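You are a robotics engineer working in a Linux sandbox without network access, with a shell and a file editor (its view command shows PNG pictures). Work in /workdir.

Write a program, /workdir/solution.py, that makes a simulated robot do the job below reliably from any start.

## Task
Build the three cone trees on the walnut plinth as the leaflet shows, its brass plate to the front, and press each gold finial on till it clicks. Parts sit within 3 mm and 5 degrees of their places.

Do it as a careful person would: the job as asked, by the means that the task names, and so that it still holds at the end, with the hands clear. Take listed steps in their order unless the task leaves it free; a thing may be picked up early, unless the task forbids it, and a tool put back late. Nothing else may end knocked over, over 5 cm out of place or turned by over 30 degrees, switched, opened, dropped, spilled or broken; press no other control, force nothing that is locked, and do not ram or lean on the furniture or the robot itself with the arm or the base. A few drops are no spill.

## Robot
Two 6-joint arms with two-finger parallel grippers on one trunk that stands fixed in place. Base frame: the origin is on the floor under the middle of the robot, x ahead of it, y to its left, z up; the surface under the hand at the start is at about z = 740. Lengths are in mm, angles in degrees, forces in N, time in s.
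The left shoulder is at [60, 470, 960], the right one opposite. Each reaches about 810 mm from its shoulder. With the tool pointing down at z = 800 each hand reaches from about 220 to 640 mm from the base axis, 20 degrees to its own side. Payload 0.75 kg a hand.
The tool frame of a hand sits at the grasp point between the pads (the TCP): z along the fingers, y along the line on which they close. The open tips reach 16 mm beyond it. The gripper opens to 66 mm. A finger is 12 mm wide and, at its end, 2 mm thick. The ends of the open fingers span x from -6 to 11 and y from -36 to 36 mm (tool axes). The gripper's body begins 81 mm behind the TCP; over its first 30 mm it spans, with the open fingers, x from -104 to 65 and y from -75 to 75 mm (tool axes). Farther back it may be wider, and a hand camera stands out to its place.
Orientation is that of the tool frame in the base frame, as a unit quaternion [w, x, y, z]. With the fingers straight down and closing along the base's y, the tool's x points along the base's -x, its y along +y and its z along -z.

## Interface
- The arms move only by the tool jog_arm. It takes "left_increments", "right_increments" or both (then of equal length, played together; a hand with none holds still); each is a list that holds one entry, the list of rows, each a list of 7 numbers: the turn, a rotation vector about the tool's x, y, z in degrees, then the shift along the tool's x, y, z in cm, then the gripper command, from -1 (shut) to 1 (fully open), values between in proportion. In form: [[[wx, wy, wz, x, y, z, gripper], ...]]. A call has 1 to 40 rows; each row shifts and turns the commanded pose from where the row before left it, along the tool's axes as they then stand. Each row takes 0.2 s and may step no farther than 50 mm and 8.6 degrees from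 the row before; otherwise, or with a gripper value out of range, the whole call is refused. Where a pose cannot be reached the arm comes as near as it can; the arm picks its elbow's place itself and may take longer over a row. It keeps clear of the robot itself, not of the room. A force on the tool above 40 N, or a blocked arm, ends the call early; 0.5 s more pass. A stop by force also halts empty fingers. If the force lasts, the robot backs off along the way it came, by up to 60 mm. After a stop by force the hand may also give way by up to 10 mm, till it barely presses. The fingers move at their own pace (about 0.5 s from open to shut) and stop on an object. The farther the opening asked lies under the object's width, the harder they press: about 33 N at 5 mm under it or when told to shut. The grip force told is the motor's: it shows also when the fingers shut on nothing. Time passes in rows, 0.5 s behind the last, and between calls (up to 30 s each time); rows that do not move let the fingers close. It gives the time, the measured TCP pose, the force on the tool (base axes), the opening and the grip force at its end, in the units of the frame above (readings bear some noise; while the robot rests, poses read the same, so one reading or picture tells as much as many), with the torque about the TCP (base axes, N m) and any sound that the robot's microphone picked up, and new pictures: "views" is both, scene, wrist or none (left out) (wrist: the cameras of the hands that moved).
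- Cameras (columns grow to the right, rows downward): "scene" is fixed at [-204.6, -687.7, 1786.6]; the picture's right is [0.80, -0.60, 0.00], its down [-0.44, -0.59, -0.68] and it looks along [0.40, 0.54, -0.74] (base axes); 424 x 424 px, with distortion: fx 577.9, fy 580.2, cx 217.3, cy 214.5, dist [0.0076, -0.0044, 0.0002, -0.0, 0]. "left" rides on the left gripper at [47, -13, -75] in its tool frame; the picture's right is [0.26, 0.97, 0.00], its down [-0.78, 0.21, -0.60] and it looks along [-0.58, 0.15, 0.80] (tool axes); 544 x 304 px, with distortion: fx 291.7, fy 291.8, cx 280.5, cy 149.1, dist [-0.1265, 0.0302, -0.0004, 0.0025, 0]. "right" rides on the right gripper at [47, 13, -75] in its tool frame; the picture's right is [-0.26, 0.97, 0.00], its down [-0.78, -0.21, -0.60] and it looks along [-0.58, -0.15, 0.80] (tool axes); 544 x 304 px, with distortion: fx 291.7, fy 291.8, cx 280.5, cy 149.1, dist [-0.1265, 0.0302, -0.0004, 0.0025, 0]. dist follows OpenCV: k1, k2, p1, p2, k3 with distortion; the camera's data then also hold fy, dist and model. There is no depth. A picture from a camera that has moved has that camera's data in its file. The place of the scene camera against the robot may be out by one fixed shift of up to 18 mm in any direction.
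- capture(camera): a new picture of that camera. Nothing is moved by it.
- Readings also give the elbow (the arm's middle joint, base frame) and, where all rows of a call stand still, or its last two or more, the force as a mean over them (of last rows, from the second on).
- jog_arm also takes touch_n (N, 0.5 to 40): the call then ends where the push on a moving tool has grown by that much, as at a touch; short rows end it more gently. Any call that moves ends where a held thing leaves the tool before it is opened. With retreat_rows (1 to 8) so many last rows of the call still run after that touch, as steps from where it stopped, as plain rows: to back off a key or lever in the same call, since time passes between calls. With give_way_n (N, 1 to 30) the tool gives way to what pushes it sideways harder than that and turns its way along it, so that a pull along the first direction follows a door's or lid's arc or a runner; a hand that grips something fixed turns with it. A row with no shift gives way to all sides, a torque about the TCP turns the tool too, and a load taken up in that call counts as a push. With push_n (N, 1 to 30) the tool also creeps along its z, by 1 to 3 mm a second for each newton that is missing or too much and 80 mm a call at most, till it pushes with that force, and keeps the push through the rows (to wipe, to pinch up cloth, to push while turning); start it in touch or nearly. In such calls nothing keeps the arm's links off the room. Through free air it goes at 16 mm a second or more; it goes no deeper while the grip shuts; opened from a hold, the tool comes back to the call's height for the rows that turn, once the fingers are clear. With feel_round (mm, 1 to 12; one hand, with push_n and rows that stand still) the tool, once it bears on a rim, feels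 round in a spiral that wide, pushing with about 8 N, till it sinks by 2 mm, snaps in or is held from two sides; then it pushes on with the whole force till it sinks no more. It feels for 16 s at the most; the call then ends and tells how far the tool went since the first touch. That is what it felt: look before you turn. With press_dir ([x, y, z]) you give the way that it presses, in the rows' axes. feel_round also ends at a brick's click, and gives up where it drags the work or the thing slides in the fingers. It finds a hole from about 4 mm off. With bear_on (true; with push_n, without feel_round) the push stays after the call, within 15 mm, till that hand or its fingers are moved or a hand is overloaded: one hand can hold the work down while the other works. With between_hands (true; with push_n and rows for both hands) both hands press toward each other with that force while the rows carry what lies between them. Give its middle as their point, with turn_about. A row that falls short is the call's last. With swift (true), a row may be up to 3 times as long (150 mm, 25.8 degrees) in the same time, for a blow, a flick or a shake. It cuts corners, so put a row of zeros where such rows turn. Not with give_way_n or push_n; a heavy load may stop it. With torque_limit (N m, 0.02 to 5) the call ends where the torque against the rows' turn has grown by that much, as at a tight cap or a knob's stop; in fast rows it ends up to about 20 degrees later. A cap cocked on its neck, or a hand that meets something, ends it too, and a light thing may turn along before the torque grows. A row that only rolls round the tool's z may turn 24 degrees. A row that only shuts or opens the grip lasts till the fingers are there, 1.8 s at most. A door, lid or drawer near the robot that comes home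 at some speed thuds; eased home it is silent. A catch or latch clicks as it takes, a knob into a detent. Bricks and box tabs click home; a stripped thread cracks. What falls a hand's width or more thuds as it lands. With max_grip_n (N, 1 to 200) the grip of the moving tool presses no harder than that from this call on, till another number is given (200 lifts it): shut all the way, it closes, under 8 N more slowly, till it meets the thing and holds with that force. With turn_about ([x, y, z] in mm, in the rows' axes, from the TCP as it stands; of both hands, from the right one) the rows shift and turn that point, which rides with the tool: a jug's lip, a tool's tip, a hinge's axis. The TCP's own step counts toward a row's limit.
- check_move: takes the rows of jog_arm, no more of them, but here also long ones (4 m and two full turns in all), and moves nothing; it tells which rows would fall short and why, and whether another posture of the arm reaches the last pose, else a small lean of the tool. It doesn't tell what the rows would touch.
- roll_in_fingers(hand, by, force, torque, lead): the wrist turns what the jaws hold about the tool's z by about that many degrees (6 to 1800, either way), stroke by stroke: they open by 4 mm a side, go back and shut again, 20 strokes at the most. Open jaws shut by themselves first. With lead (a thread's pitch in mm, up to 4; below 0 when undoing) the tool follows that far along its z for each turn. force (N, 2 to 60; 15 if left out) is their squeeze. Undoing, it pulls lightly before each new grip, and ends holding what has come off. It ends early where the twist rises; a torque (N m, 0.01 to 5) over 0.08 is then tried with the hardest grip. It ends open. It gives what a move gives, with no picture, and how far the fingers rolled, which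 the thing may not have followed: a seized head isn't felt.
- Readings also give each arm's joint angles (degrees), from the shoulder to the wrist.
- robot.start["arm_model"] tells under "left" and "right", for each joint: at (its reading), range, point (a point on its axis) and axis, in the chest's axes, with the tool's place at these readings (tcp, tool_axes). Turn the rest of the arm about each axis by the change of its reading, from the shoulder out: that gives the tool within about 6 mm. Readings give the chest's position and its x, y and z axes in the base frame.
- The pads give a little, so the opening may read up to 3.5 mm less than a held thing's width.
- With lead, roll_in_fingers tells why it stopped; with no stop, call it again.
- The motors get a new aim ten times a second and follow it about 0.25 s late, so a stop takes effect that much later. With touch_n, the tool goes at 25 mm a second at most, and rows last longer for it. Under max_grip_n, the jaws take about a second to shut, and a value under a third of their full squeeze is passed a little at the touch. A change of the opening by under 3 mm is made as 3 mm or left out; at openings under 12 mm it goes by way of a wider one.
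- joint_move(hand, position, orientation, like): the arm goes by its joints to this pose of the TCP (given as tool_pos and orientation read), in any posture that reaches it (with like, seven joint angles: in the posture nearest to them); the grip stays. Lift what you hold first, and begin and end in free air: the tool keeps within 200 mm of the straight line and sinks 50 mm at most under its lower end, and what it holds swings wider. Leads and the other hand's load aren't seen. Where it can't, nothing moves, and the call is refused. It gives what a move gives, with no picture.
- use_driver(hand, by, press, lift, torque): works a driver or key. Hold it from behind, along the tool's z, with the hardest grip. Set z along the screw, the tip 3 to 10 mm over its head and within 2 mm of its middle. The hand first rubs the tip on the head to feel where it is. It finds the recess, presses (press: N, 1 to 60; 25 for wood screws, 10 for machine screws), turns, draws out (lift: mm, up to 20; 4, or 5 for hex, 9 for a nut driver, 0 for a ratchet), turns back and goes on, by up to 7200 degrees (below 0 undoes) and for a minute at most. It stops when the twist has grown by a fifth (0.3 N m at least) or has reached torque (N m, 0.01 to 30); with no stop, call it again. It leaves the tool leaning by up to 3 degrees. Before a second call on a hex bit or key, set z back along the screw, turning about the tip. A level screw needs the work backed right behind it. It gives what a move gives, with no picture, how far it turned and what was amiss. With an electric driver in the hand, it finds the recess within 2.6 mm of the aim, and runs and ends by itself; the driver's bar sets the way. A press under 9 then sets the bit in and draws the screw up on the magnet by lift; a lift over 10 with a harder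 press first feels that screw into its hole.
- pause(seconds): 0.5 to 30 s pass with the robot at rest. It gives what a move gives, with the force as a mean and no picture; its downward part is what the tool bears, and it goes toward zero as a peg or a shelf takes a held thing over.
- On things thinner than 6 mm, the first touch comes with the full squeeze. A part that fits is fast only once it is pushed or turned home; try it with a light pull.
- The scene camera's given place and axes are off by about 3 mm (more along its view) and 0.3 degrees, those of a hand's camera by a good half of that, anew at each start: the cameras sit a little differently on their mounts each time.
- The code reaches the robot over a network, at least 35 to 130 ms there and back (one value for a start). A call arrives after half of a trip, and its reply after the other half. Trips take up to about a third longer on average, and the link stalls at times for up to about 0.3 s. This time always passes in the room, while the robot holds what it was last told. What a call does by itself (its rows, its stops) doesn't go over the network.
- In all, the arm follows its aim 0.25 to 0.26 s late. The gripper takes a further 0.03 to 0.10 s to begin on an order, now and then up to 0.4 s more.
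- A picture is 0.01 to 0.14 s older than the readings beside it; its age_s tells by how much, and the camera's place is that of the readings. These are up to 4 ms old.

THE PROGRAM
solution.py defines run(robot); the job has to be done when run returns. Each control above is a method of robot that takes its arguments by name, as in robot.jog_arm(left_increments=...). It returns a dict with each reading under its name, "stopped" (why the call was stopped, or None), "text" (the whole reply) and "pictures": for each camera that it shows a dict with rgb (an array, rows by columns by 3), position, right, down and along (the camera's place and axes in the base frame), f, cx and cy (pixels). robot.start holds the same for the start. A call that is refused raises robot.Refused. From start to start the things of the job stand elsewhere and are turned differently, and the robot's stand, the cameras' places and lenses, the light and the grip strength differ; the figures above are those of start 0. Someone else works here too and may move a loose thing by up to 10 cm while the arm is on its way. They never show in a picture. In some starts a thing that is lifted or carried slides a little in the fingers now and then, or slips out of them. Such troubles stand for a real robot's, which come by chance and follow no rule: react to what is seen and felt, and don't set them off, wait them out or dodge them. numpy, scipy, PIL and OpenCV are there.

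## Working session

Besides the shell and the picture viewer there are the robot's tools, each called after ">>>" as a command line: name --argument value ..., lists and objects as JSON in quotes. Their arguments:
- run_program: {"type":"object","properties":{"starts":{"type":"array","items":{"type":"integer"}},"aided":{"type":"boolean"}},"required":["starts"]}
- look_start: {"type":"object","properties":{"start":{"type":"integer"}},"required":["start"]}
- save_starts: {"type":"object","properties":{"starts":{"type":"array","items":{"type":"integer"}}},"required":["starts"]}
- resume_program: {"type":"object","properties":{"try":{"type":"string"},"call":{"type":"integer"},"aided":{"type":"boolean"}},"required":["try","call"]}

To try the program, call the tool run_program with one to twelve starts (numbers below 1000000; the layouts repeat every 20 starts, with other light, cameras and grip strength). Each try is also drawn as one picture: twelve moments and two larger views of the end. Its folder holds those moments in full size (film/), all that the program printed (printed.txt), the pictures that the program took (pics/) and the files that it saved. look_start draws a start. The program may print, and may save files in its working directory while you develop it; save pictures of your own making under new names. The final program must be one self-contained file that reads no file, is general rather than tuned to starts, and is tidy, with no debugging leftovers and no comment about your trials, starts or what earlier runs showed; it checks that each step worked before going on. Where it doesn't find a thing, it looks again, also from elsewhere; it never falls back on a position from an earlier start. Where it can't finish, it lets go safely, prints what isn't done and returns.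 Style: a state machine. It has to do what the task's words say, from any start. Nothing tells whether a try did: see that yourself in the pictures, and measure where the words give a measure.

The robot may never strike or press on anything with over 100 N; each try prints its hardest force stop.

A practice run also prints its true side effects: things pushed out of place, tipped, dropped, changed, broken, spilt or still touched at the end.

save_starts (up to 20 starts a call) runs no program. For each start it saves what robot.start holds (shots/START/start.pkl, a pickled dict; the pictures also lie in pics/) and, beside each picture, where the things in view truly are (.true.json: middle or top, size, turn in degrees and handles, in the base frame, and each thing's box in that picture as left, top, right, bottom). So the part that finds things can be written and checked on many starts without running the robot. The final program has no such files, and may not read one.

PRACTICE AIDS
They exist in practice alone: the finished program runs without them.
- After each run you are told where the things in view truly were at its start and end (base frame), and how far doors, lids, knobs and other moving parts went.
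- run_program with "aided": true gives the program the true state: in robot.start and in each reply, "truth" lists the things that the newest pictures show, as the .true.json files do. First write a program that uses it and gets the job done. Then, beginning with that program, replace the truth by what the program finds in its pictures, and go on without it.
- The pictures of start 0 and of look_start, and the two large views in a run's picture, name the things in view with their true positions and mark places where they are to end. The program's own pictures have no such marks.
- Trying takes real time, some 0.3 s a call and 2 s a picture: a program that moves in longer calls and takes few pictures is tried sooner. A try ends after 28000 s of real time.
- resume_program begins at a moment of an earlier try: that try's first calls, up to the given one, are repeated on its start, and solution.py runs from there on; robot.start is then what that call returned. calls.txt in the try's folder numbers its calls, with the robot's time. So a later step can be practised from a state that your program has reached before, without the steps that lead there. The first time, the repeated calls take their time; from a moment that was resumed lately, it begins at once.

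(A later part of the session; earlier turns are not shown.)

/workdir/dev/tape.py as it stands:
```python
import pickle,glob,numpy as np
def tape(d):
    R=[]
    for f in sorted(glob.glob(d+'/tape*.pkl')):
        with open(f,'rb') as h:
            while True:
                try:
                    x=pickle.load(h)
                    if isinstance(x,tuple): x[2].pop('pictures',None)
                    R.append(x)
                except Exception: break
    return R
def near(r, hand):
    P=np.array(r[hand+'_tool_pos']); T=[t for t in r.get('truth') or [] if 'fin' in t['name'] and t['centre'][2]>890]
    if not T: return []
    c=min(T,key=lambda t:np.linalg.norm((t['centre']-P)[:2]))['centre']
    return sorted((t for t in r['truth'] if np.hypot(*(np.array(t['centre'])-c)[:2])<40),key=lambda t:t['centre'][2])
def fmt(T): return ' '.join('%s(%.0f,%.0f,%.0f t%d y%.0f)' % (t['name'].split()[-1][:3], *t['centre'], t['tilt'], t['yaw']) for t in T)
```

>>> run_program --starts '[91210,5002,215,208,214,210,204,106,100,128,203,129]' --aided true

```text
start 91210: the program ran to its end; ended at 1237 s after 959 calls; force stops 0; side effects: none; picture: runs/054_start91210/film.png
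truly, at the start (base frame, mm): medium rod middle [540.0, -30.0, 832.0], turned -90.0 degrees; wooden spool middle [497.0, 22.0, 763.0], turned 2.0 degrees; medium disc middle [290.0, 285.0, 756.0], turned -90.0 degrees; striped tree cone middle [405.0, -215.0, 796.0], turned -90.0 degrees; daisy collar middle [520.0, 377.0, 756.0], turned 20.0 degrees; long rod middle [540.0, 110.0, 842.0], turned -90.0 degrees; wooden spool middle [301.0, 165.0, 763.0], turned 30.0 degrees; large disc middle [499.0, 282.0, 756.0], turned -167.0 degrees; paisley tree cone middle [525.0, -215.0, 806.0], turned -20.0 degrees; daisy collar middle [431.0, 434.0, 756.0], turned 26.0 degrees; short rod middle [540.0, 40.0, 822.0], turned -90.0 degrees; wooden spool middle [569.0, -113.0, 763.0], turned -141.0 degrees; small disc middle [391.0, 330.0, 756.0], turned -173.0 degrees; brocade tree cone middle [290.0, -215.0, 786.0], turned 50.0 degrees; daisy collar middle [305.0, 410.0, 756.0], turned -90.0 degrees; gold finial middle [495.0, -330.0, 761.0], turned -90.0 degrees
truly, at the end (base frame, mm): wooden spool middle [405.0, 144.0, 791.0], turned -11.0 degrees; medium disc middle [405.0, 143.0, 818.0], turned -42.0 degrees; striped tree cone middle [404.0, 144.0, 861.0], turned 150.0 degrees; daisy collar middle [404.0, -65.0, 843.0], turned 20.0 degrees; wooden spool middle [405.0, 39.0, 791.0], turned 36.0 degrees; large disc middle [404.0, 39.0, 818.0], turned -84.0 degrees; paisley tree cone middle [405.0, 40.0, 871.0], turned -20.0 degrees; daisy collar middle [404.0, 144.0, 863.0], turned -19.0 degrees; brocade tree cone middle [404.0, -65.0, 851.0], turned 8.0 degrees; daisy collar middle [405.0, 40.0, 883.0], turned -42.0 degrees; gold finial middle [405.0, -66.0,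 908.0], turned -102.0 degrees
built [6, 6, 6] calls 959 cpu 72 MB 323

start 5002: the program ran to its end; ended at 1415 s after 1055 calls; force stops 0; side effects: none; picture: runs/054_start5002/film.png
truly, at the start (base frame, mm): medium rod middle [540.0, -130.0, 832.0], turned -90.0 degrees; wooden spool middle [295.0, 52.0, 763.0], turned 178.0 degrees; medium disc middle [290.0, 185.0, 756.0], turned -90.0 degrees; striped tree cone middle [405.0, -315.0, 796.0], turned -90.0 degrees; daisy collar middle [511.0, 363.0, 756.0], turned -4.0 degrees; long rod middle [540.0, 10.0, 842.0], turned -90.0 degrees; wooden spool middle [302.0, -169.0, 763.0], turned -150.0 degrees; large disc middle [538.0, 167.0, 756.0], turned -123.0 degrees; paisley tree cone middle [525.0, -315.0, 806.0], turned -20.0 degrees; daisy collar middle [417.0, 343.0, 756.0], turned 151.0 degrees; short rod middle [540.0, -60.0, 822.0], turned -90.0 degrees; wooden spool middle [312.0, -35.0, 763.0], turned 20.0 degrees; small disc middle [571.0, 276.0, 756.0], turned -112.0 degrees; brocade tree cone middle [290.0, -315.0, 786.0], turned 50.0 degrees; daisy collar middle [330.0, 322.0, 756.0], turned 78.0 degrees; gold finial middle [476.0, -415.0, 757.0], turned 108.0 degrees
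truly, at the end (base frame, mm): wooden spool middle [406.0, -166.0, 791.0], turned 180.0 degrees; medium disc middle [405.0, 44.0, 818.0], turned -126.0 degrees; striped tree cone middle [404.0, 45.0, 861.0], turned -132.0 degrees; daisy collar middle [405.0, -61.0, 883.0], turned -87.0 degrees; wooden spool middle [405.0, 44.0, 791.0], turned -103.0 degrees; large disc middle [405.0, -60.0, 818.0], turned -150.0 degrees; paisley tree cone middle [405.0, -61.0, 871.0], turned -2.0 degrees; daisy collar middle [404.0, 45.0, 863.0], turned 52.0 degrees; small disc middle [406.0, -166.0, 818.0], turned -155.0 degrees; brocade tree cone middle [405.0, -166.0, 851.0], turned 13.0 degrees; daisy collar middle [405.0, -166.0, 843.0], turned 24.0 degrees; gold finial middle [406.0, -60.0, 948.0], turned -136.0 degrees; gold finial middle [406.0, -166.0, 908.0], turned -103.0 degrees; gold finial middle [405.0, 44.0, 928.0], turned 162.0 degrees
trouble: the medium disc was not seen where it had been
built [6, 6, 6] calls 1055 cpu 94 MB 294

start 215: the program ran to its end; ended at 1315 s after 1003 calls; force stops 0; side effects: none; picture: runs/054_start215/film.png
truly, at the start (base frame, mm): medium rod middle [540.0, -30.0, 832.0], turned -90.0 degrees; wooden spool middle [323.0, 129.0, 763.0], turned 0.0 degrees; medium disc middle [290.0, 285.0, 756.0], turned -90.0 degrees; striped tree cone middle [406.0, -226.0, 796.0], turned -99.0 degrees; daisy collar middle [540.0, 365.0, 756.0], turned -133.0 degrees; long rod middle [540.0, 110.0, 842.0], turned -90.0 degrees; wooden spool middle [280.0, 70.0, 763.0], turned -90.0 degrees; large disc middle [523.0, 258.0, 756.0], turned -117.0 degrees; paisley tree cone middle [537.0, -238.0, 806.0], turned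 38.0 degrees; daisy collar middle [433.0, 477.0, 756.0], turned 19.0 degrees; short rod middle [540.0, 40.0, 822.0], turned -90.0 degrees; wooden spool middle [316.0, -69.0, 763.0], turned 38.0 degrees; small disc middle [414.0, 315.0, 756.0], turned -98.0 degrees; brocade tree cone middle [290.0, -215.0, 786.0], turned 50.0 degrees; daisy collar middle [337.0, 456.0, 756.0], turned -7.0 degrees; gold finial middle [495.0, -330.0, 761.0], turned -90.0 degrees
truly, at the end (base frame, mm): medium disc middle [406.0, 143.0, 818.0], turned -161.0 degrees; striped tree cone middle [406.0, 143.0, 861.0], turned 141.0 degrees; paisley tree cone middle [407.0, 38.0, 871.0], turned 33.0 degrees; daisy collar middle [407.0, 38.0, 883.0], turned -115.0 degrees; wooden spool middle [407.0, 143.0, 791.0], turned 91.0 degrees; daisy collar middle [406.0, 143.0, 863.0], turned -174.0 degrees; gold finial middle [406.0, 37.0, 948.0], turned -91.0 degrees; gold finial middle [407.0, 142.0, 928.0], turned 173.0 degrees
built [6, 6, 6] calls 1003 cpu 72 MB 289

start 208: the program ran to its end; ended at 1331 s after 1019 calls; force stops 0; side effects: none; picture: runs/054_start208/film.png
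truly, at the start (base frame, mm): medium rod middle [490.0, -80.0, 832.0], turned -90.0 degrees; wooden spool middle [448.0, 13.0, 763.0], turned 95.0 degrees; medium disc middle [240.0, 235.0, 756.0], turned -90.0 degrees; striped tree cone middle [359.0, -245.0, 796.0], turned 129.0 degrees; daisy collar middle [459.0, 401.0, 756.0], turned -84.0 degrees; long rod middle [490.0, 60.0, 842.0], turned -90.0 degrees; wooden spool middle [508.0, -146.0, 763.0], turned 153.0 degrees; large disc middle [519.0, 250.0, 756.0], turned -40.0 degrees; paisley tree cone middle [475.0, -265.0, 806.0], turned -20.0 degrees; daisy collar middle [311.0, 324.0, 756.0], turned -155.0 degrees; short rod middle [490.0, -10.0, 822.0], turned -90.0 degrees; wooden spool middle [230.0, -50.0, 763.0], turned -90.0 degrees; small disc middle [356.0, 209.0, 756.0], turned -107.0 degrees; brocade tree cone middle [259.0, -252.0, 786.0], turned -175.0 degrees; daisy collar middle [359.0, 446.0, 755.0], turned -39.0 degrees; gold finial middle [445.0, -380.0, 761.0], turned -90.0 degrees
truly, at the end (base frame, mm): wooden spool middle [355.0, -15.0, 791.0], turned -157.0 degrees; medium disc middle [355.0, 90.0, 818.0], turned -37.0 degrees; striped tree cone middle [355.0, 90.0, 861.0], turned 69.0 degrees; daisy collar middle [356.0, -14.0, 883.0], turned -95.0 degrees; wooden spool middle [356.0, -119.0, 791.0], turned -176.0 degrees; large disc middle [356.0, -15.0, 818.0], turned 27.0 degrees; paisley tree cone middle [356.0, -14.0, 871.0], turned -15.0 degrees; daisy collar middle [355.0, 90.0, 863.0], turned -83.0 degrees; wooden spool middle [355.0, 90.0, 791.0], turned 163.0 degrees; small disc middle [356.0, -119.0, 818.0], turned -6.0 degrees; brocade tree cone middle [356.0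, -119.0, 851.0], turned 129.0 degrees; daisy collar middle [356.0, -119.0, 843.0], turned -170.0 degrees; gold finial middle [356.0, -119.0, 908.0], turned -91.0 degrees; gold finial middle [355.0, 91.0, 928.0], turned 163.0 degrees; gold finial middle [356.0, -14.0, 948.0], turned -157.0 degrees
trouble: the fingers missed the spool
built [6, 6, 6] calls 1019 cpu 91 MB 315

start 214: the program ran to its end; ended at 1577 s after 1126 calls; force stops 0; side effects: none; picture: runs/054_start214/film.png
truly, at the start (base frame, mm): medium rod middle [490.0, -80.0, 832.0], turned -90.0 degrees; wooden spool middle [230.0, 90.0, 763.0], turned -90.0 degrees; medium disc middle [240.0, 235.0, 756.0], turned -90.0 degrees; striped tree cone middle [355.0, -265.0, 796.0], turned -90.0 degrees; daisy collar middle [499.0, 374.0, 756.0], turned 83.0 degrees; long rod middle [490.0, 60.0, 842.0], turned -90.0 degrees; wooden spool middle [440.0, -43.0, 763.0], turned 93.0 degrees; large disc middle [521.0, 257.0, 756.0], turned -129.0 degrees; paisley tree cone middle [463.0, -256.0, 806.0], turned 1.0 degrees; daisy collar middle [362.0, 423.0, 756.0], turned 155.0 degrees; short rod middle [490.0, -10.0, 822.0], turned -90.0 degrees; wooden spool middle [260.0, 161.0, 763.0], turned -28.0 degrees; small disc middle [359.0, 219.0, 756.0], turned 95.0 degrees; brocade tree cone middle [240.0, -265.0, 786.0], turned 50.0 degrees; daisy collar middle [267.0, 401.0, 756.0], turned 120.0 degrees; gold finial middle [445.0, -380.0, 761.0], turned -90.0 degrees
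truly, at the end (base frame, mm): wooden spool middle [347.0, 115.0, 791.0], turned 173.0 degrees; medium disc middle [348.0, 115.0, 818.0], turned 30.0 degrees; striped tree cone middle [347.0, 114.0, 861.0], turned -138.0 degrees; daisy collar middle [345.0, -95.0, 843.0], turned -13.0 degrees; wooden spool middle [347.0, 10.0, 791.0], turned -17.0 degrees; large disc middle [347.0, 10.0, 818.0], turned 154.0 degrees; paisley tree cone middle [346.0, 10.0, 871.0], turned 6.0 degrees; daisy collar middle [346.0, 10.0, 883.0], turned 8.0 degrees; wooden spool middle [346.0, -95.0, 791.0], turned -39.0 degrees; small disc middle [346.0, -95.0, 818.0], turned 0.0 degrees; brocade tree cone middle [345.0, -95.0, 851.0], turned 8.0 degrees; daisy collar middle [347.0, 114.0, 863.0], turned 0.0 degrees; gold finial middle [346.0, 10.0, 948.0], turned -91.0 degrees; gold finial middle [345.0, -95.0, 908.0], turned -127.0 degrees; gold finial middle [347.0, 115.0, 928.0], turned -152.0 degrees
trouble: the long rod has slid in the fingers
trouble: the spool was not seen where it had been
trouble: no free way for the left hand
built [6, 6, 6] calls 1126 cpu 109 MB 323

start 210: the program ran to its end; ended at 1380 s after 956 calls; force stops 0; side effects: none; picture: runs/054_start210/film.png
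truly, at the start (base frame, mm): medium rod middle [540.0, -30.0, 832.0], turned -90.0 degrees; wooden spool middle [497.0, 22.0, 763.0], turned 2.0 degrees; medium disc middle [290.0, 285.0, 756.0], turned -90.0 degrees; striped tree cone middle [405.0, -215.0, 796.0], turned -90.0 degrees; daisy collar middle [520.0, 377.0, 756.0], turned 20.0 degrees; long rod middle [540.0, 110.0, 842.0], turned -90.0 degrees; wooden spool middle [301.0, 165.0, 763.0], turned 30.0 degrees; large disc middle [499.0, 282.0, 756.0], turned -167.0 degrees; paisley tree cone middle [525.0, -215.0, 806.0], turned -20.0 degrees; daisy collar middle [431.0, 434.0, 756.0], turned 26.0 degrees; short rod middle [540.0, 40.0, 822.0], turned -90.0 degrees; wooden spool middle [569.0, -113.0, 763.0], turned -141.0 degrees; small disc middle [391.0, 330.0, 756.0], turned -173.0 degrees; brocade tree cone middle [290.0, -215.0, 786.0], turned 50.0 degrees; daisy collar middle [305.0, 410.0, 756.0], turned -90.0 degrees; gold finial middle [495.0, -330.0, 761.0], turned -90.0 degrees
truly, at the end (base frame, mm): wooden spool middle [405.0, 145.0, 791.0], turned -2.0 degrees; medium disc middle [405.0, 145.0, 818.0], turned 22.0 degrees; striped tree cone middle [404.0, 145.0, 861.0], turned 150.0 degrees; daisy collar middle [403.0, -64.0, 843.0], turned 19.0 degrees; wooden spool middle [404.0, 40.0, 791.0], turned 36.0 degrees; large disc middle [403.0, 40.0, 818.0], turned -83.0 degrees; paisley tree cone middle [404.0, 39.0, 871.0], turned -26.0 degrees; daisy collar middle [404.0, 39.0, 883.0], turned 21.0 degrees; brocade tree cone middle [403.0, -64.0, 851.0], turned 14.0 degrees; daisy collar middle [404.0, 145.0, 863.0], turned 18.0 degrees; gold finial middle [403.0, 40.0, 948.0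], turned -90.0 degrees; gold finial middle [404.0, -65.0, 908.0], turned -91.0 degrees
trouble: the paisley cone was not seen where it had been
built [6, 6, 6] calls 956 cpu 83 MB 323

start 204: the program ran to its end; ended at 1233 s after 935 calls; force stops 0; side effects: none; picture: runs/054_start204/film.png
truly, at the start (base frame, mm): medium rod middle [540.0, -30.0, 832.0], turned -90.0 degrees; wooden spool middle [298.0, 120.0, 763.0], turned -2.0 degrees; medium disc middle [290.0, 285.0, 756.0], turned -90.0 degrees; striped tree cone middle [405.0, -215.0, 796.0], turned -90.0 degrees; daisy collar middle [513.0, 451.0, 756.0], turned 31.0 degrees; long rod middle [540.0, 110.0, 842.0], turned -90.0 degrees; wooden spool middle [280.0, 70.0, 763.0], turned -90.0 degrees; large disc middle [567.0, 291.0, 756.0], turned 47.0 degrees; paisley tree cone middle [543.0, -242.0, 806.0], turned 84.0 degrees; daisy collar middle [422.0, 427.0, 756.0], turned 89.0 degrees; wooden spool middle [301.0, -122.0, 763.0], turned -45.0 degrees; small disc middle [406.0, 326.0, 756.0], turned -5.0 degrees; brocade tree cone middle [290.0, -215.0, 786.0], turned 50.0 degrees; daisy collar middle [305.0, 410.0, 756.0], turned -90.0 degrees; gold finial middle [495.0, -330.0, 761.0], turned -90.0 degrees; gold finial middle [392.0, -332.0, 757.0], turned -27.0 degrees
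truly, at the end (base frame, mm): medium disc middle [405.0, 144.0, 818.0], turned 12.0 degrees; striped tree cone middle [404.0, 145.0, 861.0], turned 146.0 degrees; daisy collar middle [404.0, 39.0, 883.0], turned -32.0 degrees; wooden spool middle [405.0, -65.0, 791.0], turned -96.0 degrees; large disc middle [404.0, 40.0, 818.0], turned 119.0 degrees; paisley tree cone middle [404.0, 39.0, 871.0], turned 90.0 degrees; daisy collar middle [404.0, 145.0, 863.0], turned 59.0 degrees; wooden spool middle [405.0, 144.0, 791.0], turned -67.0 degrees; small disc middle [405.0, -65.0, 818.0], turned 17.0 degrees; brocade tree cone middle [405.0, -63.0, 851.0], turned 14.0 degrees; daisy collar middle [405.0, -63.0, 843.0], turned -38.0 degrees; gold finial middle [404.0, 40.0, 948.0], turned -91.0 degrees; gold finial middle [405.0, 145.0, 928.0], turned 137.0 degrees; gold finial middle [405.0, -65.0, 908.0], turned -126.0 degrees
built [6, 6, 6] calls 935 cpu 73 MB 323

start 106: the program ran to its end; ended at 1388 s after 1039 calls; force stops 1, the hardest at 40 N; side effects: none; picture: runs/054_start106/film.png
truly, at the start (base frame, mm): medium rod middle [540.0, -80.0, 832.0], turned -90.0 degrees; wooden spool middle [280.0, 90.0, 763.0], turned -90.0 degrees; medium disc middle [290.0, 235.0, 756.0], turned -90.0 degrees; striped tree cone middle [405.0, -265.0, 796.0], turned -90.0 degrees; daisy collar middle [473.0, 381.0, 756.0], turned 92.0 degrees; long rod middle [540.0, 60.0, 842.0], turned -90.0 degrees; wooden spool middle [523.0, -137.0, 763.0], turned -9.0 degrees; large disc middle [555.0, 226.0, 756.0], turned -167.0 degrees; paisley tree cone middle [525.0, -265.0, 806.0], turned -20.0 degrees; daisy collar middle [393.0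, 419.0, 756.0], turned 45.0 degrees; short rod middle [540.0, -10.0, 822.0], turned -90.0 degrees; wooden spool middle [505.0, -56.0, 763.0], turned 89.0 degrees; small disc middle [443.0, 215.0, 756.0], turned -99.0 degrees; brocade tree cone middle [290.0, -265.0, 786.0], turned 50.0 degrees; daisy collar middle [305.0, 360.0, 756.0], turned -90.0 degrees; gold finial middle [495.0, -380.0, 761.0], turned -90.0 degrees
truly, at the end (base frame, mm): daisy collar middle [405.0, -11.0, 883.0], turned 7.0 degrees; wooden spool middle [405.0, 94.0, 791.0], turned -44.0 degrees; paisley tree cone middle [405.0, -11.0, 871.0], turned -20.0 degrees; wooden spool middle [405.0, -116.0, 791.0], turned 155.0 degrees; brocade tree cone middle [405.0, -116.0, 851.0], turned 8.0 degrees; daisy collar middle [405.0, -116.0, 843.0], turned 158.0 degrees; gold finial middle [405.0, -11.0, 948.0], turned -88.0 degrees; gold finial middle [405.0, 94.0, 928.0], turned 147.0 degrees; gold finial middle [405.0, -116.0, 908.0], turned -132.0 degrees
built [6, 6, 6] calls 1039 cpu 82 MB 319

start 100: the program ran to its end; ended at 1250 s after 933 calls; force stops 0; side effects: none; picture: runs/054_start100/film.png
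truly, at the start (base frame, mm): medium rod middle [490.0, -80.0, 832.0], turned -90.0 degrees; medium disc middle [240.0, 235.0, 756.0], turned -90.0 degrees; striped tree cone middle [347.0, -242.0, 796.0], turned -167.0 degrees; daisy collar middle [484.0, 386.0, 756.0], turned -136.0 degrees; long rod middle [490.0, 60.0, 842.0], turned -90.0 degrees; wooden spool middle [538.0, 3.0, 763.0], turned 129.0 degrees; large disc middle [481.0, 213.0, 756.0], turned -5.0 degrees; paisley tree cone middle [474.0, -256.0, 806.0], turned -156.0 degrees; daisy collar middle [271.0, 354.0, 756.0], turned -15.0 degrees; short rod middle [490.0, -10.0, 822.0], turned -90.0 degrees; wooden spool middle [246.0, -101.0, 763.0], turned 162.0 degrees; small disc middle [392.0, 371.0, 756.0], turned 144.0 degrees; brocade tree cone middle [240.0, -265.0, 786.0], turned 50.0 degrees; daisy collar middle [288.0, 438.0, 756.0], turned -47.0 degrees; gold finial middle [436.0, -368.0, 757.0], turned 123.0 degrees; gold finial middle [355.0, -380.0, 761.0], turned -90.0 degrees
truly, at the end (base frame, mm): wooden spool middle [355.0, -116.0, 791.0], turned -112.0 degrees; striped tree cone middle [355.0, 94.0, 861.0], turned -65.0 degrees; daisy collar middle [355.0, 94.0, 863.0], turned 141.0 degrees; large disc middle [354.0, -10.0, 818.0], turned -82.0 degrees; paisley tree cone middle [354.0, -10.0, 871.0], turned -102.0 degrees; daisy collar middle [356.0, -116.0, 843.0], turned -171.0 degrees; small disc middle [355.0, -116.0, 818.0], turned 35.0 degrees; brocade tree cone middle [356.0, -116.0, 851.0], turned 86.0 degrees; daisy collar middle [354.0, -10.0, 883.0], turned -177.0 degrees; gold finial middle [355.0, 93.0, 928.0], turned 88.0 degrees; gold finial middle [356.0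, -116.0, 908.0], turned 9.0 degrees; gold finial middle [354.0, -10.0, 948.0], turned 54.0 degrees
built [6, 6, 6] calls 933 cpu 77 MB 312

start 128: the program ran to its end; ended at 1521 s after 1080 calls; force stops 0; side effects: none; picture: runs/054_start128/film.png
truly, at the start (base frame, mm): medium rod middle [490.0, -80.0, 832.0], turned -90.0 degrees; wooden spool middle [448.0, 13.0, 763.0], turned 95.0 degrees; medium disc middle [240.0, 235.0, 756.0], turned -90.0 degrees; striped tree cone middle [359.0, -245.0, 796.0], turned 129.0 degrees; daisy collar middle [459.0, 401.0, 756.0], turned -84.0 degrees; long rod middle [490.0, 60.0, 842.0], turned -90.0 degrees; wooden spool middle [508.0, -146.0, 763.0], turned 153.0 degrees; large disc middle [519.0, 250.0, 756.0], turned -40.0 degrees; paisley tree cone middle [475.0, -265.0, 806.0], turned -20.0 degrees; daisy collar middle [311.0, 324.0, 756.0], turned -155.0 degrees; short rod middle [490.0, -10.0, 822.0], turned -90.0 degrees; small disc middle [356.0, 209.0, 756.0], turned -107.0 degrees; brocade tree cone middle [259.0, -252.0, 786.0], turned -175.0 degrees; daisy collar middle [359.0, 446.0, 755.0], turned -39.0 degrees; gold finial middle [445.0, -380.0, 761.0], turned -90.0 degrees; gold finial middle [355.0, -363.0, 757.0], turned 135.0 degrees
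truly, at the end (base frame, mm): striped tree cone middle [354.0, 95.0, 861.0], turned 71.0 degrees; daisy collar middle [354.0, -10.0, 883.0], turned -96.0 degrees; wooden spool middle [355.0, -116.0, 791.0], turned -167.0 degrees; paisley tree cone middle [354.0, -10.0, 871.0], turned -16.0 degrees; daisy collar middle [354.0, 95.0, 863.0], turned -140.0 degrees; wooden spool middle [354.0, 95.0, 791.0], turned 162.0 degrees; small disc middle [355.0, -116.0, 818.0], turned -7.0 degrees; brocade tree cone middle [354.0, -115.0, 851.0], turned 132.0 degrees; gold finial middle [355.0, 95.0, 928.0], turned 163.0 degrees; gold finial middle [354.0, -11.0, 948.0], turned -177.0 degrees
trouble: the finial was not seen where it had been
trouble: the finial was not seen where it had been
built [6, 6, 6] calls 1080 cpu 99 MB 331

start 203: the program ran to its end; ended at 1374 s after 1020 calls; force stops 0; side effects: none; picture: runs/054_start203/film.png
truly, at the start (base frame, mm): medium rod middle [590.0, -80.0, 832.0], turned -90.0 degrees; wooden spool middle [598.0, 172.0, 763.0], turned 2.0 degrees; medium disc middle [340.0, 235.0, 756.0], turned -90.0 degrees; striped tree cone middle [455.0, -265.0, 796.0], turned -90.0 degrees; daisy collar middle [555.0, 360.0, 756.0], turned -90.0 degrees; long rod middle [590.0, 60.0, 842.0], turned -90.0 degrees; wooden spool middle [373.0, 168.0, 763.0], turned 89.0 degrees; large disc middle [606.0, 250.0, 756.0], turned 75.0 degrees; paisley tree cone middle [578.0, -285.0, 806.0], turned 120.0 degrees; daisy collar middle [466.0, 390.0, 756.0], turned -45.0 degrees; short rod middle [590.0, -10.0, 822.0], turned -90.0 degrees; wooden spool middle [504.0, 193.0, 763.0], turned 157.0 degrees; small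 disc middle [473.0, 267.0, 756.0], turned -73.0 degrees; brocade tree cone middle [364.0, -281.0, 786.0], turned -2.0 degrees; daisy collar middle [369.0, 333.0, 756.0], turned -2.0 degrees; gold finial middle [545.0, -380.0, 761.0], turned -90.0 degrees
truly, at the end (base frame, mm): medium disc middle [457.0, 94.0, 818.0], turned -157.0 degrees; striped tree cone middle [457.0, 94.0, 861.0], turned 48.0 degrees; daisy collar middle [457.0, -11.0, 883.0], turned -162.0 degrees; wooden spool middle [457.0, -116.0, 791.0], turned 22.0 degrees; large disc middle [457.0, -11.0, 818.0], turned 35.0 degrees; paisley tree cone middle [457.0, -11.0, 871.0], turned 173.0 degrees; daisy collar middle [457.0, 94.0, 863.0], turned -174.0 degrees; wooden spool middle [457.0, 94.0, 791.0], turned -118.0 degrees; small disc middle [457.0, -116.0, 818.0], turned -164.0 degrees; brocade tree cone middle [457.0, -116.0, 851.0], turned 52.0 degrees; daisy collar middle [457.0, -116.0, 843.0], turned -97.0 degrees; gold finial middle [457.0, -10.0, 948.0], turned -20.0 degrees; gold finial middle [457.0, 94.0, 928.0], turned 142.0 degrees; gold finial middle [457.0, -116.0, 908.0], turned -3.0 degrees
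trouble: the spool was not seen where it had been
built [6, 6, 6] calls 1020 cpu 84 MB 309

start 129: the program ran to its end; ended at 1430 s after 995 calls; force stops 0; side effects: none; picture: runs/054_start129/film.png
truly, at the start (base frame, mm): medium rod middle [540.0, 20.0, 832.0], turned -90.0 degrees; wooden spool middle [317.0, 225.0, 763.0], turned 140.0 degrees; medium disc middle [290.0, 335.0, 756.0], turned -90.0 degrees; striped tree cone middle [385.0, -176.0, 796.0], turned -1.0 degrees; daisy collar middle [554.0, 523.0, 756.0], turned -172.0 degrees; long rod middle [540.0, 160.0, 842.0], turned -90.0 degrees; wooden spool middle [544.0, 247.0, 763.0], turned 28.0 degrees; large disc middle [512.0, 408.0, 756.0], turned 12.0 degrees; paisley tree cone middle [525.0, -165.0, 806.0], turned -20.0 degrees; daisy collar middle [374.0, 436.0, 756.0], turned -179.0 degrees; short rod middle [540.0, 90.0, 822.0], turned -90.0 degrees; wooden spool middle [301.0, -76.0, 763.0], turned 168.0 degrees; small disc middle [399.0, 349.0, 756.0], turned -157.0 degrees; brocade tree cone middle [290.0, -165.0, 786.0], turned 50.0 degrees; daisy collar middle [451.0, 527.0, 756.0], turned 172.0 degrees; gold finial middle [495.0, -280.0, 761.0], turned -90.0 degrees
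truly, at the end (base frame, mm): wooden spool middle [406.0, 194.0, 791.0], turned -22.0 degrees; medium disc middle [406.0, 195.0, 818.0], turned -48.0 degrees; striped tree cone middle [405.0, 195.0, 861.0], turned -73.0 degrees; daisy collar middle [404.0, -15.0, 843.0], turned 159.0 degrees; wooden spool middle [405.0, -16.0, 791.0], turned 16.0 degrees; large disc middle [405.0, 89.0, 818.0], turned 98.0 degrees; paisley tree cone middle [406.0, 89.0, 871.0], turned 106.0 degrees; daisy collar middle [405.0, 195.0, 863.0], turned -154.0 degrees; wooden spool middle [405.0, 89.0, 791.0], turned -111.0 degrees; small disc middle [405.0, -16.0, 818.0], turned -122.0 degrees; brocade tree cone middle [404.0, -15.0, 851.0], turned 50.0 degrees; daisy collar middle [406.0, 89.0, 883.0], turned 148.0 degrees; gold finial middle [405.0, 90.0, 948.0], turned 25.0 degrees; gold finial middle [405.0, -16.0, 908.0], turned -14.0 degrees
trouble: the finial was not seen where it had been
built [6, 6, 6] calls 995 cpu 86 MB 326
```

```bash
cd /workdir; for r in runs/054*; do echo "=== $r"; awk '/press finial/{p=1} /\] choose/{p=0} p' $r/log.txt | grep -E 'press finial|push|!!|settled|pinch|TROUBLE' | awk '/press finial/{printf "\n%s", $0; next} /push/{last=$0; if (snap) {printf " | %s", $0; snap=0}; next} /snap/{snap=1} {printf " | %s", $0}' | sed -E 's/ +/ /g; s/== (left|right) press finial \[[^]]*\]/\1/; s/q \[[^]]*\]//; s/None//g' | cut -c1-260; echo; done
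```

```text
=== runs/054_start100

 right tilt 0 -> 0  lean 0  | settled 775 [ 3.9 0.2 20.5] | pinch [ 3.1 0.9 19.7] 20.9 33.0 | !! 781  ['heard: snap'] | push 7.0 z 901.9 [ 0.8 -1.3 -1.5] [-0.3 -1.2 11.1] 20.9 32.9
 left tilt 1 -> 2  lean 1  | settled 822 [ 3.2 0.4 21.4] | pinch [ 3.4 0.5 21.4] 18.7 32.8 | !! 832  ['heard: snap'] | push 14.0 z 924.0 [-0.3 0.2 -1.6] [ 6. -6.1 24. ] 18.7 32.8
 right tilt 1 -> 1  lean 7  | settled 873 [ 3.7 -0.2 21.2] | pinch [ 3.8 -0.4 23.7] 18.0 33.7 | !! 882  ['heard: snap'] | push 12.2 z 945.7 [-0. -0.3 -1.7] [-2.2 -3.1 12.4] 18.0 33.1

=== runs/054_start106

 left tilt 1 -> 2  lean 1  | settled 804 [ 3.5 -0.3 22.1] | pinch [ 4. -0.9 22.5] 18.6 28.8 | !! 808 stopped in row 1 (left hand): the force on the tool passed its limit at 40 N (the readings are from after the stop); the commanded pose is now the measured one
 right tilt 2 -> 1  lean 14  | settled 849 [ 3.1 -0.4 20.8] | pinch [ 3.3 -0.2 22.4] 18.1 28.7 | push 1.8 z 946.1 [ 1.4 1.4 -0. ] [ 9.5 12.1 13.8] 17.8 28.6 | !! 861  ['heard: snap'] | push 17.5 z 945.0 [-0.8 -2.3 -1.1] [-4.3 -5.2 17.7] 17.8 28.4
 right tilt 0 -> 0  lean 0  | settled 904 [ 3.3 0.1 20.5] | pinch [ 4. -0.9 21.9] 18.1 29.4 | !! 916  ['heard: snap'] | push 17.5 z 905.3 [-0.4 -1. -0.6] [ 6.4 4.1 20.5] 17.8 28.9

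=== runs/054_start128

 left tilt 1 -> 2  lean 1  | settled 865 [ 4. 0.1 22.1] | pinch [ 4.2 -0.1 22.2] 18.0 30.0 | !! 874  ['heard: snap'] | push 12.2 z 925.5 [-0.5 1.3 -0.8] [ 5.2 -6.9 21.4] 17.8 29.8
 right tilt 0 -> 0  lean 0  | settled 975 [ 4.2 0.5 21.5] | pinch [ 3.6 1. 21.5] 19.0 26.9 | !! 987  ['heard: snap'] | push 17.5 z 903.9 [-0.2 -1.4 -1.4] [ 1.4 2.3 17.7] 18.7 26.6
 right tilt 1 -> 1  lean 7  | settled 1027 [ 4.1 0.1 20.7] | pinch [ 4.9 0.1 22.6] 18.7 29.6 | !! 1030 stopped in row 2 (right hand): the held thing left the tool; the commanded pose is now the measured one ['heard: snap'] | TROUBLE 1030 the right arm stopped 

=== runs/054_start129

 right tilt 1 -> 0  lean 7  | settled 812 [ 3.5 -0.7 20.4] | pinch [ 3.3 -1.1 20.1] 20.2 28.0 | !! 817  ['heard: snap'] | push 5.2 z 903.0 [ 0.3 -2. -1. ] [-6.5 -9.2 7.2] 20.2 27.1
 left tilt 1 -> 1  lean 1  | settled 860 [ 4.1 -0.1 20.5] | pinch [ 3.6 0.3 19.6] 20.2 28.0 | !! 874  ['heard: snap'] | push 21.0 z 942.4 [-0.5 0.8 -1.4] [ 2.4 -2.8 23.3] 19.8 28.1
 left tilt 1 -> 2  lean 1  | settled 936 [ 3. -0.9 20.4] | pinch [ 3.3 -0.5 20.6] 19.4 28.0 | !! 944  ['heard: snap'] | push 10.5 z 923.5 [-0.3 0.2 -1.2] [-1.3 1. 12.8] 19.1 27.9

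=== runs/054_start203

 right tilt 1 -> 1  lean 19  | settled 863 [ 3.9 -0.1 21.5] | pinch [ 2.5 -0. 19.3] 21.2 23.9 | !! 867  ['heard: snap'] | push 3.5 z 941.4 [ 1. 1.3 -2.2] [ 4.8 6.3 13.3] 21.2 24.1
 left tilt 1 -> 2  lean 3  | settled 910 [ 3.1 0.2 20.9] | pinch [ 2.6 -0.1 19.3] 20.5 24.0 | !! 915  ['heard: snap'] | push 5.2 z 922.2 [ 0.4 0.2 -1.1] [ 9.2 -7.5 16.5] 20.5 24.0
 right tilt 0 -> 0  lean 3  | settled 960 [ 2.4 0. 21.2] | pinch [ 2.2 -0.2 20.7] 19.8 23.9 | !! 969  ['heard: snap'] | push 12.2 z 903.0 [-1.3 -0.9 -1.3] [-2.5 -2.6 13.4] 19.4 24.3

=== runs/054_start204

 left tilt 2 -> 1  lean 6  | settled 765 [ 2.9 0.1 21.2] | pinch [ 3. -0.7 21.3] 18.9 28.8 | !! 777  ['heard: snap'] | push 17.5 z 943.9 [-0.2 0.7 -1.5] [-2.3 3.1 16. ] 18.9 28.9
 right tilt 0 -> 0  lean 3  | settled 820 [ 4. -0.1 21.4] | pinch [ 4.5 0. 21.6] 18.6 29.2 | !! 830  ['heard: snap'] | push 14.0 z 905.1 [-0.1 -0. -0.8] [ 7.3 10.1 23.6] 17.9 28.5
 left tilt 1 -> 2  lean 1  | settled 875 [ 2.9 -0.4 20.8] | pinch [ 3. -0.9 20.6] 19.2 29.6 | !! 884  ['heard: snap'] | push 12.2 z 923.5 [ 0.4 -0.1 -1.1] [ 3.9 -3.6 19.1] 18.9 28.5

=== runs/054_start208

 left tilt 0 -> 2  lean 0  | settled 866 [ 4.6 0.2 21.9] | pinch [ 6. -0.2 22.5] 18.2 30.1 | !! 869 stopped in row 2 (left hand): the held thing left the tool; the commanded pose is now the measured one ['heard: snap'] | TROUBLE 869 the left arm stopped early:
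 right tilt 0 -> 0  lean 0  | settled 910 [ 2.5 0.3 21.5] | pinch [ 2.6 -0.2 20.3] 18.9 29.8 | push 1.8 z 904.8 [ 0.5 0.6 -0.1] [2. 0.6 7.5] 18.9 30.3 | !! 914  ['heard: snap'] | push 3.5 z 904.0 [ 0.6 0.8 -0.9] [ 5.3 7. 13.6] 18.9 30.0
 right tilt 1 -> 1  lean 4  | settled 956 [ 2.9 0.3 21.5] | pinch [ 3. 0.4 23.7] 17.6 30.0 | !! 968  ['heard: snap'] | push 17.5 z 945.9 [ 0. -0.5 -1.6] [-2.2 -3.7 18.1] 17.4 29.4

=== runs/054_start210

 left tilt 1 -> 1  lean 5  | settled 804 [ 3.6 -0.7 20.9] | pinch [ 3.7 -0.7 20.8] 20.1 33.1 | !! 810  ['heard: snap'] | push 7.0 z 947.3 [-0.3 0.4 2.3] [-7.6 10.4 5.8] 17.7 33.0
 right tilt 0 -> 0  lean 3  | settled 852 [ 3.8 0.4 20.5] | pinch [ 3.2 -0.1 22.9] 17.4 32.9 | !! 857  ['heard: snap'] | push 5.2 z 906.2 [ 0.7 1.2 -0.8] [ 5.9 8.1 13.3] 17.1 33.1
 left tilt 0 -> 2  lean 0  | settled 900 [ 2.5 -0.3 20.4] | pinch [ 2.2 -0.3 22.1] 18.9 33.0 | !! 905  ['heard: snap'] | push 5.2 z 925.4 [ 0.6 -0.4 -0.9] [-0.3 -0.1 9.2] 18.6 32.6

=== runs/054_start214

 left tilt 2 -> 1  lean 3  | settled 964 [ 3.2 -0.7 21.6] | pinch [ 4.4 -1.2 21.4] 18.5 33.4 | !! 973  ['heard: snap'] | push 12.2 z 945.3 [-0.5 -0. -0.3] [ 6.8 -9.8 22.4] 17.6 33.3 | !! 974 stopped in row 4 (left hand): the held thing left the tool; the comma
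 right tilt 0 -> 0  lean 0  | settled 1015 [ 3.1 0. 21.5] | pinch [ 4.1 -0.3 23.1] 17.6 32.7 | !! 1022  ['heard: snap'] | push 8.8 z 905.8 [ 0.5 0.3 -1.2] [ 3.9 4.8 18. ] 17.2 32.9
 left tilt 0 -> 2  lean 0  | settled 1064 [ 3.7 0.1 22.2] | pinch [ 3.5 -0.6 23.1] 17.2 33.5 | !! 1075  ['heard: snap'] | push 15.8 z 926.0 [-0.4 -0.2 -1.2] [ 4.7 -4.4 18.9] 17.2 32.9

=== runs/054_start215

 left tilt 2 -> 1  lean 6  | settled 810 [ 4.5 0.8 21.9] | pinch [ 4.5 1.2 22.8] 18.5 33.4 | !! 822  ['heard: snap'] | push 17.5 z 947.6 [-0.4 0.3 0.3] [ 6.4 -8.2 22.4] 17.0 33.1
 right tilt 1 -> 0  lean 1  | settled 866 [ 4.5 0. 21.9] | pinch [ 5. -0.2 21.9] 18.2 32.6 | !! 869  ['heard: snap'] | push 1.8 z 917.9 [ 1.7 1.4 11.6] [-5.2 -7.2 8.1] 0.0 16.3 | !! 870 stopped in row 1 (right hand): the held thing left the tool; the commanded
 left tilt 0 -> 2  lean 0  | settled 916 [ 3.4 -0.2 21.6] | pinch [ 4.2 -0.3 22.6] 18.2 32.9
 left tilt 0 -> 2  lean 0  | settled 940 [ 3.1 -0.4 21.5] | pinch [ 3.2 0.1 21.5] 19.5 33.0 | !! 952  ['heard: snap'] | push 20.8 z 923.7 [-1.3 0.5 -1.9] [ 4.2 -3. 23.3] 19.2 32.5

=== runs/054_start5002

 right tilt 1 -> 0  lean 1  | settled 894 [ 3.9 -0.1 21.8] | pinch [ 4. -0.3 22.2] 18.6 23.4 | !! 905  ['heard: snap'] | push 15.8 z 904.1 [-1. -1.2 -1.6] [ 1.9 1.4 19.7] 18.6 24.2
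 left tilt 1 -> 2  lean 3  | settled 948 [ 4.1 0.8 21.1] | pinch [ 5.1 1.5 21.9] 19.0 21.6 | !! 957  ['heard: snap'] | push 12.2 z 926.6 [ 0.2 -1.7 0.8] [ 7.9 -9.8 20.5] 17.4 18.0
 right tilt 0 -> 1  lean 3  | settled 1001 [ 3.6 0.3 22. ] | pinch [ 3.1 0.2 20.7] 19.6 24.4 | !! 1004  ['heard: snap'] | push 1.8 z 943.5 [ 1.3 1.7 -1.3] [ 7.8 10.1 15.9] 19.6 24.7

=== runs/054_start91210

 left tilt 1 -> 1  lean 6  | settled 798 [ 3.7 -0.1 21.6] | pinch [ 4.1 -0. 22. ] 18.3 22.7 | !! 803  ['heard: snap'] | push 5.2 z 944.4 [-0.2 0.1 -2. ] [-0.5 0.9 12.8] 18.3 22.8
 right tilt 0 -> 0  lean 0  | settled 846 [ 3.4 0.4 20.7] | pinch [ 3.9 0.2 20.8] 20.0 22.9 | !! 857  ['heard: snap'] | push 15.8 z 903.3 [ 0.7 0.8 -1.5] [ 4.2 6.2 20.1] 20.0 22.8
 left tilt 1 -> 2  lean 1  | settled 899 [ 3.7 -0.2 21.2] | pinch [ 3.6 -0. 20.9] 19.4 23.2 | !! 908  ['heard: snap'] | push 12.2 z 923.4 [ 0. 0.2 -1.6] [ 4.2 -3.1 19.3] 19.4 23.0
```

```bash
cd /workdir && cat dev/knocks.py | head -30; for r in runs/054*; do python3 dev/knocks.py $(basename $r) 2>&1 | cut -c1-200 | head -12; done
```

```text
import sys,glob; sys.path.insert(0,'/workdir/dev')
from tape import *
for d in sorted(sum((glob.glob('/workdir/runs/%s*'%a) for a in sys.argv[1:]),[])):
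    T=tape(d); last=None; out=[]
    for n,x in enumerate(T):
        if not isinstance(x,tuple) or x[0]!='jog_arm': 
            if isinstance(x,tuple): last=x[2].get('truth')
            continue
        r=x[2]; now=r.get('truth') or []; h='right' if 'right_increments' in x[1] else 'left'; P=np.array(r[h+'_tool_pos'])
        if last and len(last)==len(now):
            for a,b in zip(last,now):
                if a['name']!=b['name']: continue
                m=np.linalg.norm(np.subtract(a['centre'],b['centre']))
                if m>2.3 and np.hypot(*(np.array(b['centre'])-P)[:2])>60: out.append('%d%s(%d rows) %s %.0f'%(n,h[0],len(x[1][h+'_increments'][0]),b['name'],m))
        last=now
    print(d[-14:],len(T),'; '.join(out[:14]))
s/054_start100 934 
s/054_start106 1040 
s/054_start128 1081 
s/054_start129 996 
s/054_start203 1021 
s/054_start204 936 
s/054_start208 1020 279l(3 rows) medium rod 4; 279l(3 rows) wooden spool 35; 279l(3 rows) medium disc 4; 279l(3 rows) striped tree cone 4; 279l(3 rows) daisy collar 4; 279l(3 rows) long rod 4; 279l(3 
s/054_start210 957 566r(5 rows) medium rod 6; 566r(5 rows) wooden spool 4; 566r(5 rows) medium disc 7; 567r(6 rows) medium rod 4; 567r(6 rows) wooden spool 3; 567r(6 rows) medium disc 6
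s/054_start214 1127 558l(7 rows) medium rod 18; 558l(7 rows) wooden spool 17; 558l(7 rows) long rod 22; 558l(7 rows) wooden spool 20; 558l(7 rows) large disc 21
s/054_start215 1004 138l(2 rows) long rod 3
/054_start5002 1056 393l(14 rows) medium disc 65
054_start91210 960 
```

```bash
cd /workdir && grep -A12 '!! 808' runs/054_start106/log.txt | cut -c1-260; echo ======; awk '/^\[5[0-9][0-9] /{p=1} /^\[6[4-9][0-9] /{p=0} p' runs/054_start214/log.txt | cut -c1-300
```

```text
      !! 808 stopped in row 1 (left hand): the force on the tool passed its limit at 40 N (the readings are from after the stop); the commanded pose is now the measured one ['heard: snap']
   TROUBLE 808 the left arm stopped early: stopped in row 1 (left hand): the force on the tool passed its limit at 40 N (the readings are from after the stop); the commanded pose is now the measured one
[810 t1072 c63] inspect
   fit see_placed d [-0.3  4.3 -0.7] foot [410.5 103.9 912.7] tilt 0.2 sup 0.75 T[495.0, -380.0, 761.0] 0
   book 2 finial True 1
[811 t1072 c63] choose
   == right finial [ 505.1 -373.5  746.1] tilt 0 -> 1 None lean 18 q [  7.1  31.4 107.9  22.1  31.3 -56.9]
[811 t1072 c64] sight
      go left 2 [ -3.3 -25.1 113.1   4.3  94.1  -3.1] miss [ 1.6 -0.8 -1. ]
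      go right 2 [57.9 36.  55.7 -2.7 72.   6.8] miss [ 0.8  1.6 -1.3]
      go right 3 [ 51.4  35.   60.5   1.4  78.9 -17.8] miss [-0.3 -1.1  0.9]
   fit measured d [ 0.8  1.8 -0.8] foot [412.1  -5.4 810.1] tilt 0.3 sup 0.57 T[495.0, -380.0, 761.0] 0
   fit tenon_in d [-0.3  0.1  0. ] foot [411.9  -4.7 932.4] tilt 0.1 sup 0.50 T[495.0, -380.0, 761.0] 0
======
[555 t739 c49] release
[558 t744 c49] inspect
   fit see_placed d [-3.6 -2.8  1.3] foot [ 347.6 -112.9  809.7] tilt 3.9 sup 0.11 T[346.0, -96.0, 818.0] 0
   fit see_placed d [0.5 0.4 1. ] foot [ 351.6 -110.4  894.2] tilt 1.1 sup 0.07 T[346.0, -96.0, 818.0] 0
   TROUBLE 559 no free way for the left hand
[559 t744 c52] recover
[562 t751 c52] survey
      go left 2 [ -4.4 -26.2 114.    4.2  92.6  -8.7] miss [-0.2  0.5 -1.5]
      go left 1 [  0.1 -27.2 120.5   2.6  97.2 -14.6] miss [-0.4 -0.5  1.2]
      go left 1 [ 23.6   3.5  86.5  13.2 109.   20.7] miss [ 1.8 -0.8 -0.8]
      go left 1 [31.2 33.6 48.7 14.3 96.  97.8] miss [-0.4 -0.   0.3]
      go left 1 [59.7  7.6 84.4 10.7 95.5 35.6] miss [ 0.6 -0.7  1.2]
      go left 1 [54.6  6.8 79.3  4.5 94.1 -9.7] miss [-0.4  0.1  0.4]
      go left 1 [ 45.5   6.4  80.7   2.  103.  -19.5] miss [ 0.5  1.2 -0.2]
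      go left 1 [ 53.5  12.   79.4  -1.4  98.  -41.2] miss [-0.2  0.6 -3.5]
      go left 1 [ 61.5  28.   62.1 -30.5 110.6 -69. ] miss [-1.7 -0.5  1.5]
      go left 1 [ 36.4  33.2  45.    3.9 102.6 -88.5] miss [ 1.  -0.4  0.3]
      go left 1 [  -5.8   10.1   75.3    4.3   95.1 -100.2] miss [-2.2  1.4  0.8]
      go left 1 [   8.   -24.9  124.8  -15.9   77.7 -102.5] miss [ 2.  -3.3 -1.1]
      go left 1 [ -4.1 -26.3 113.6   3.8  93.5  -8.4] miss [-2.1  0.6  1.1]
      go right 1 [  1.3 -27.5 120.8  -2.1  97.1  -8.1] miss [ 0.9 -0.7  0.2]
      go right 1 [ 25.    2.4  87.7   8.4 108.4  27.5] miss [ 0.7 -1.   0.3]
      go right 1 [ 32.8  32.8  50.3   9.6  95.4 104.5] miss [-2.8  1.1  0.5]
      go right 1 [61.2  7.9 84.8  6.  95.5 42.3] miss [ 1.8 -1.  -1. ]
      go right 1 [56.4  7.1 79.2 -0.2 93.8 -2.8] miss [0.3 2.4 0.5]
      go right 1 [ 47.    6.1  81.4  -2.5 102.8 -12.3] miss [ 0.1 -2.3 -0.7]
      go right 1 [ 55.4  11.4  79.8  -6.2  97.5 -34.4] miss [-0.9  0.6  0.5]
      go right 1 [ 62.9  28.2  62.7 -35.1 110.6 -62.2] miss [-0.9 -0.2 -0.6]
      go right 1 [ 37.8  32.   47.1  -1.  101.4 -81.4] miss [ 1.1 -0.8  1.2]
      go right 1 [ -4.3  10.3  75.4  -0.5  95.1 -93.4] miss [ 1.  -0.1 -2.3]
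      go right 1 [  8.6 -25.9 125.2 -20.4  78.2 -96.9] miss [0.1 0.1 0.1]
      go right 1 [ -2.9 -27.  114.   -0.8  93.3  -2. ] miss [-1.5 -1.3  0.9]
   fit find_plinth d [0.2 0.2 0.3] foot [ 347.  -147.4  774.3] tilt 90.0 sup 0.67 T[346.0, -96.0, 818.0] 0
   fit tree_fits d [ 1.2 -1.8  0. ] foot [348.1 -93.9 752.4] tilt 0.3 sup 0.38 T[346.0, -96.0, 818.0] 0
   fit tree_fits d [-4.  -1.4  0.1] foot [343.4 -94.2 774.5] tilt 0.0 sup 0.22 T[346.0, -96.0, 818.0] 0
   fit tree_fits d [ 0.7 -1.1  0.5] foot [348.1 -94.  808.9] tilt 0.2 sup 0.59 T[346.0, -96.0, 818.0] 0
   fit tree_fits d [-3.   3.2  0.4] foot [347.7  13.6 752.7] tilt 0.9 sup 0.44 T[345.0, 11.0, 818.0] 0
   fit tree_fits d [-3.5 -0.8  0.4] foot [344.7  11.4 774.7] tilt 0.1 sup 0.14 T[345.0, 11.0, 818.0] 0
   fit tree_fits d [-1.2  1.5  0.3] foot [347.   13.7 808.7] tilt 0.1 sup 0.61 T[345.0, 11.0, 818.0] 0
   fit tree_fits d [-0.3  1.3 -1.8] foot [347.2  13.8 809.8] tilt 0.3 sup 0.21 T[345.0, 11.0, 818.0] 0
   fit tree_fits d [0.  0.1 0.2] foot [349.2 117.  752.5] tilt 0.1 sup 0.45 T[345.0, 11.0, 818.0] 0
   fit tree_fits d [-0.5 -0.5  0.3] foot [348.4 116.6 774.7] tilt 0.1 sup 0.66 T[345.0, 11.0, 818.0] 0
   fit tree_fits d [ 2.8 -2.9 -1.2] foot [351.8 114.3 807.1] tilt 0.0 sup 0.09 T[345.0, 11.0, 818.0] 0
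   stock 10 [('broca', 242, -263, 746, 0), ('paisl', 465, -254, 746, 0), ('strip', 357, -263, 746, 0), ('mediu', 241, 236, 746, 0), ('colla', 500, 376, 746, 0), ('colla', 363, 424, 746, 0), ('colla', 268, 402, 746, 0), ('finia', 267, -378, 746, 0), ('finia', 358, -378, 746, 0), ('finia', 447, -378, 
[609 t830 c65] inspect
   fit see_placed d [0. 0. 0.] foot [347.4 -92.8 808.3] tilt 0.0 sup 0.00 T[346.0, -96.0, 818.0] 0
   fit see_placed d [0. 0. 0.] foot [347.4 -92.8 892.6] tilt 0.0 sup 0.00 T[346.0, -96.0, 818.0] 0
      go left 2 [ 65.4  45.8  45.7  10.3  81.9 -46. ] miss [ 1.1 -0.7  0. ]
      go left 2 [71.3 50.7 54.7 -9.8 70.1 65.7] miss [-0.9  1.8  1.6]
   fit see_placed d [ 0.4 -0.8  0.6] foot [348.  -93.7 808.9] tilt 0.8 sup 0.43 T[346.0, -96.0, 818.0] 0
   book 0 small disc True 3
[614 t853 c66] choose
   == left medium disc [241.1 236.4 746.4] tilt 0 -> 2 None lean 25 q [  34.4   20.4  131.4   43.4   41.9 -141. ]
[614 t853 c66] sight
      go left 2 [55.3 15.3 89.3 -8.7 69.2 60.8] miss [-0.1  0.6 -0. ]
      go left 1 [ 54.5  10.6 104.9  -5.1  53.2  31.5] miss [ 0.9 -0.2 -0.1]
   fit measured d [0.2 0.3 0.6] foot [349.  117.4 864.4] tilt 0.2 sup 0.60 T[345.0, 11.0, 818.0] 0
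[618 t860 c67] approach
      go left 1 [  29.1   11.3  128.8   34.5   53.8 -134.7] miss [-0.7  2.6 -1.8]
   fit approach d [0.8 0.  0.7] foot [241.9 236.4 747.1] tilt 0.2 sup 0.49 T[240.0, 235.0, 756.0] 0
[621 t866 c67] grasp
   grip [2.4 0.  8.9] lean 24.9 open 20.8 y off -2.1
[627 t874 c67] carry
   held 628 [3.1 0.1 8.5] lean 25.6 side 0.0 open 20.8 mid [246.1 235.2 802.4] T[244.0, 233.0, 801.0] 1
[628 t874 c67] mate
      go left 2 [ 56.3   8.2 101.1 -15.8  52.5  43.3] miss [-1.1 -1.8 -1.1]
   held 630 [3.1 0.1 8.6] lean 25.7 side -0.1 open 20.8 mid [348.2 115.7 950.2] T[347.0, 113.0, 949.0] 1
      sink 636 True 792:(2.2 0.1 0.1) 932:(1.3 -1.3 -0.5) 929:(0.5 -1.1 1.5) 927:(0.4 -0.7 -0.6) 924:(0.0 -0.4 -0.7) 921:(-1.3 1.3 0.9) 919:(-0.7 1.1 0.1)
      sink 642 True 919:(0.1 -0.9 -0.6) 918:(-0.0 0.1 0.2) 916:(-0.6 0.7 -1.4) 912:(-2.0 0.4 -1.4) 909:(0.3 -0.1 0.9) 907:(0.1 -0.4 1.8)
      sink 655 True 901:(0.3 -0.4 1.3) 894:(-0.2 0.4 1.1) 887:(0.2 -0.9 -0.3) 879:(0.3 -1.5 0.2) 871:(0.6 -0.1 -0.8) 863:(-0.5 -0.1 0.7) 856:(-0.5 0.2 1.4) 849:(1.1 0.8 0.2) 842:(0.4 -0.2 -0.2) 834:(0.1 -0.0 -0.4) 826:(-0.1 0.1 0.0) 818:(0.8 -0.3 0.0) 813:(-0.1 0.1 -0.1)
      sink 658 True 810:(-0.1 -0.1 -0.1) 808:(1.3 -0.1 1.7) 806:(1.4 -0.1 3.5)
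```

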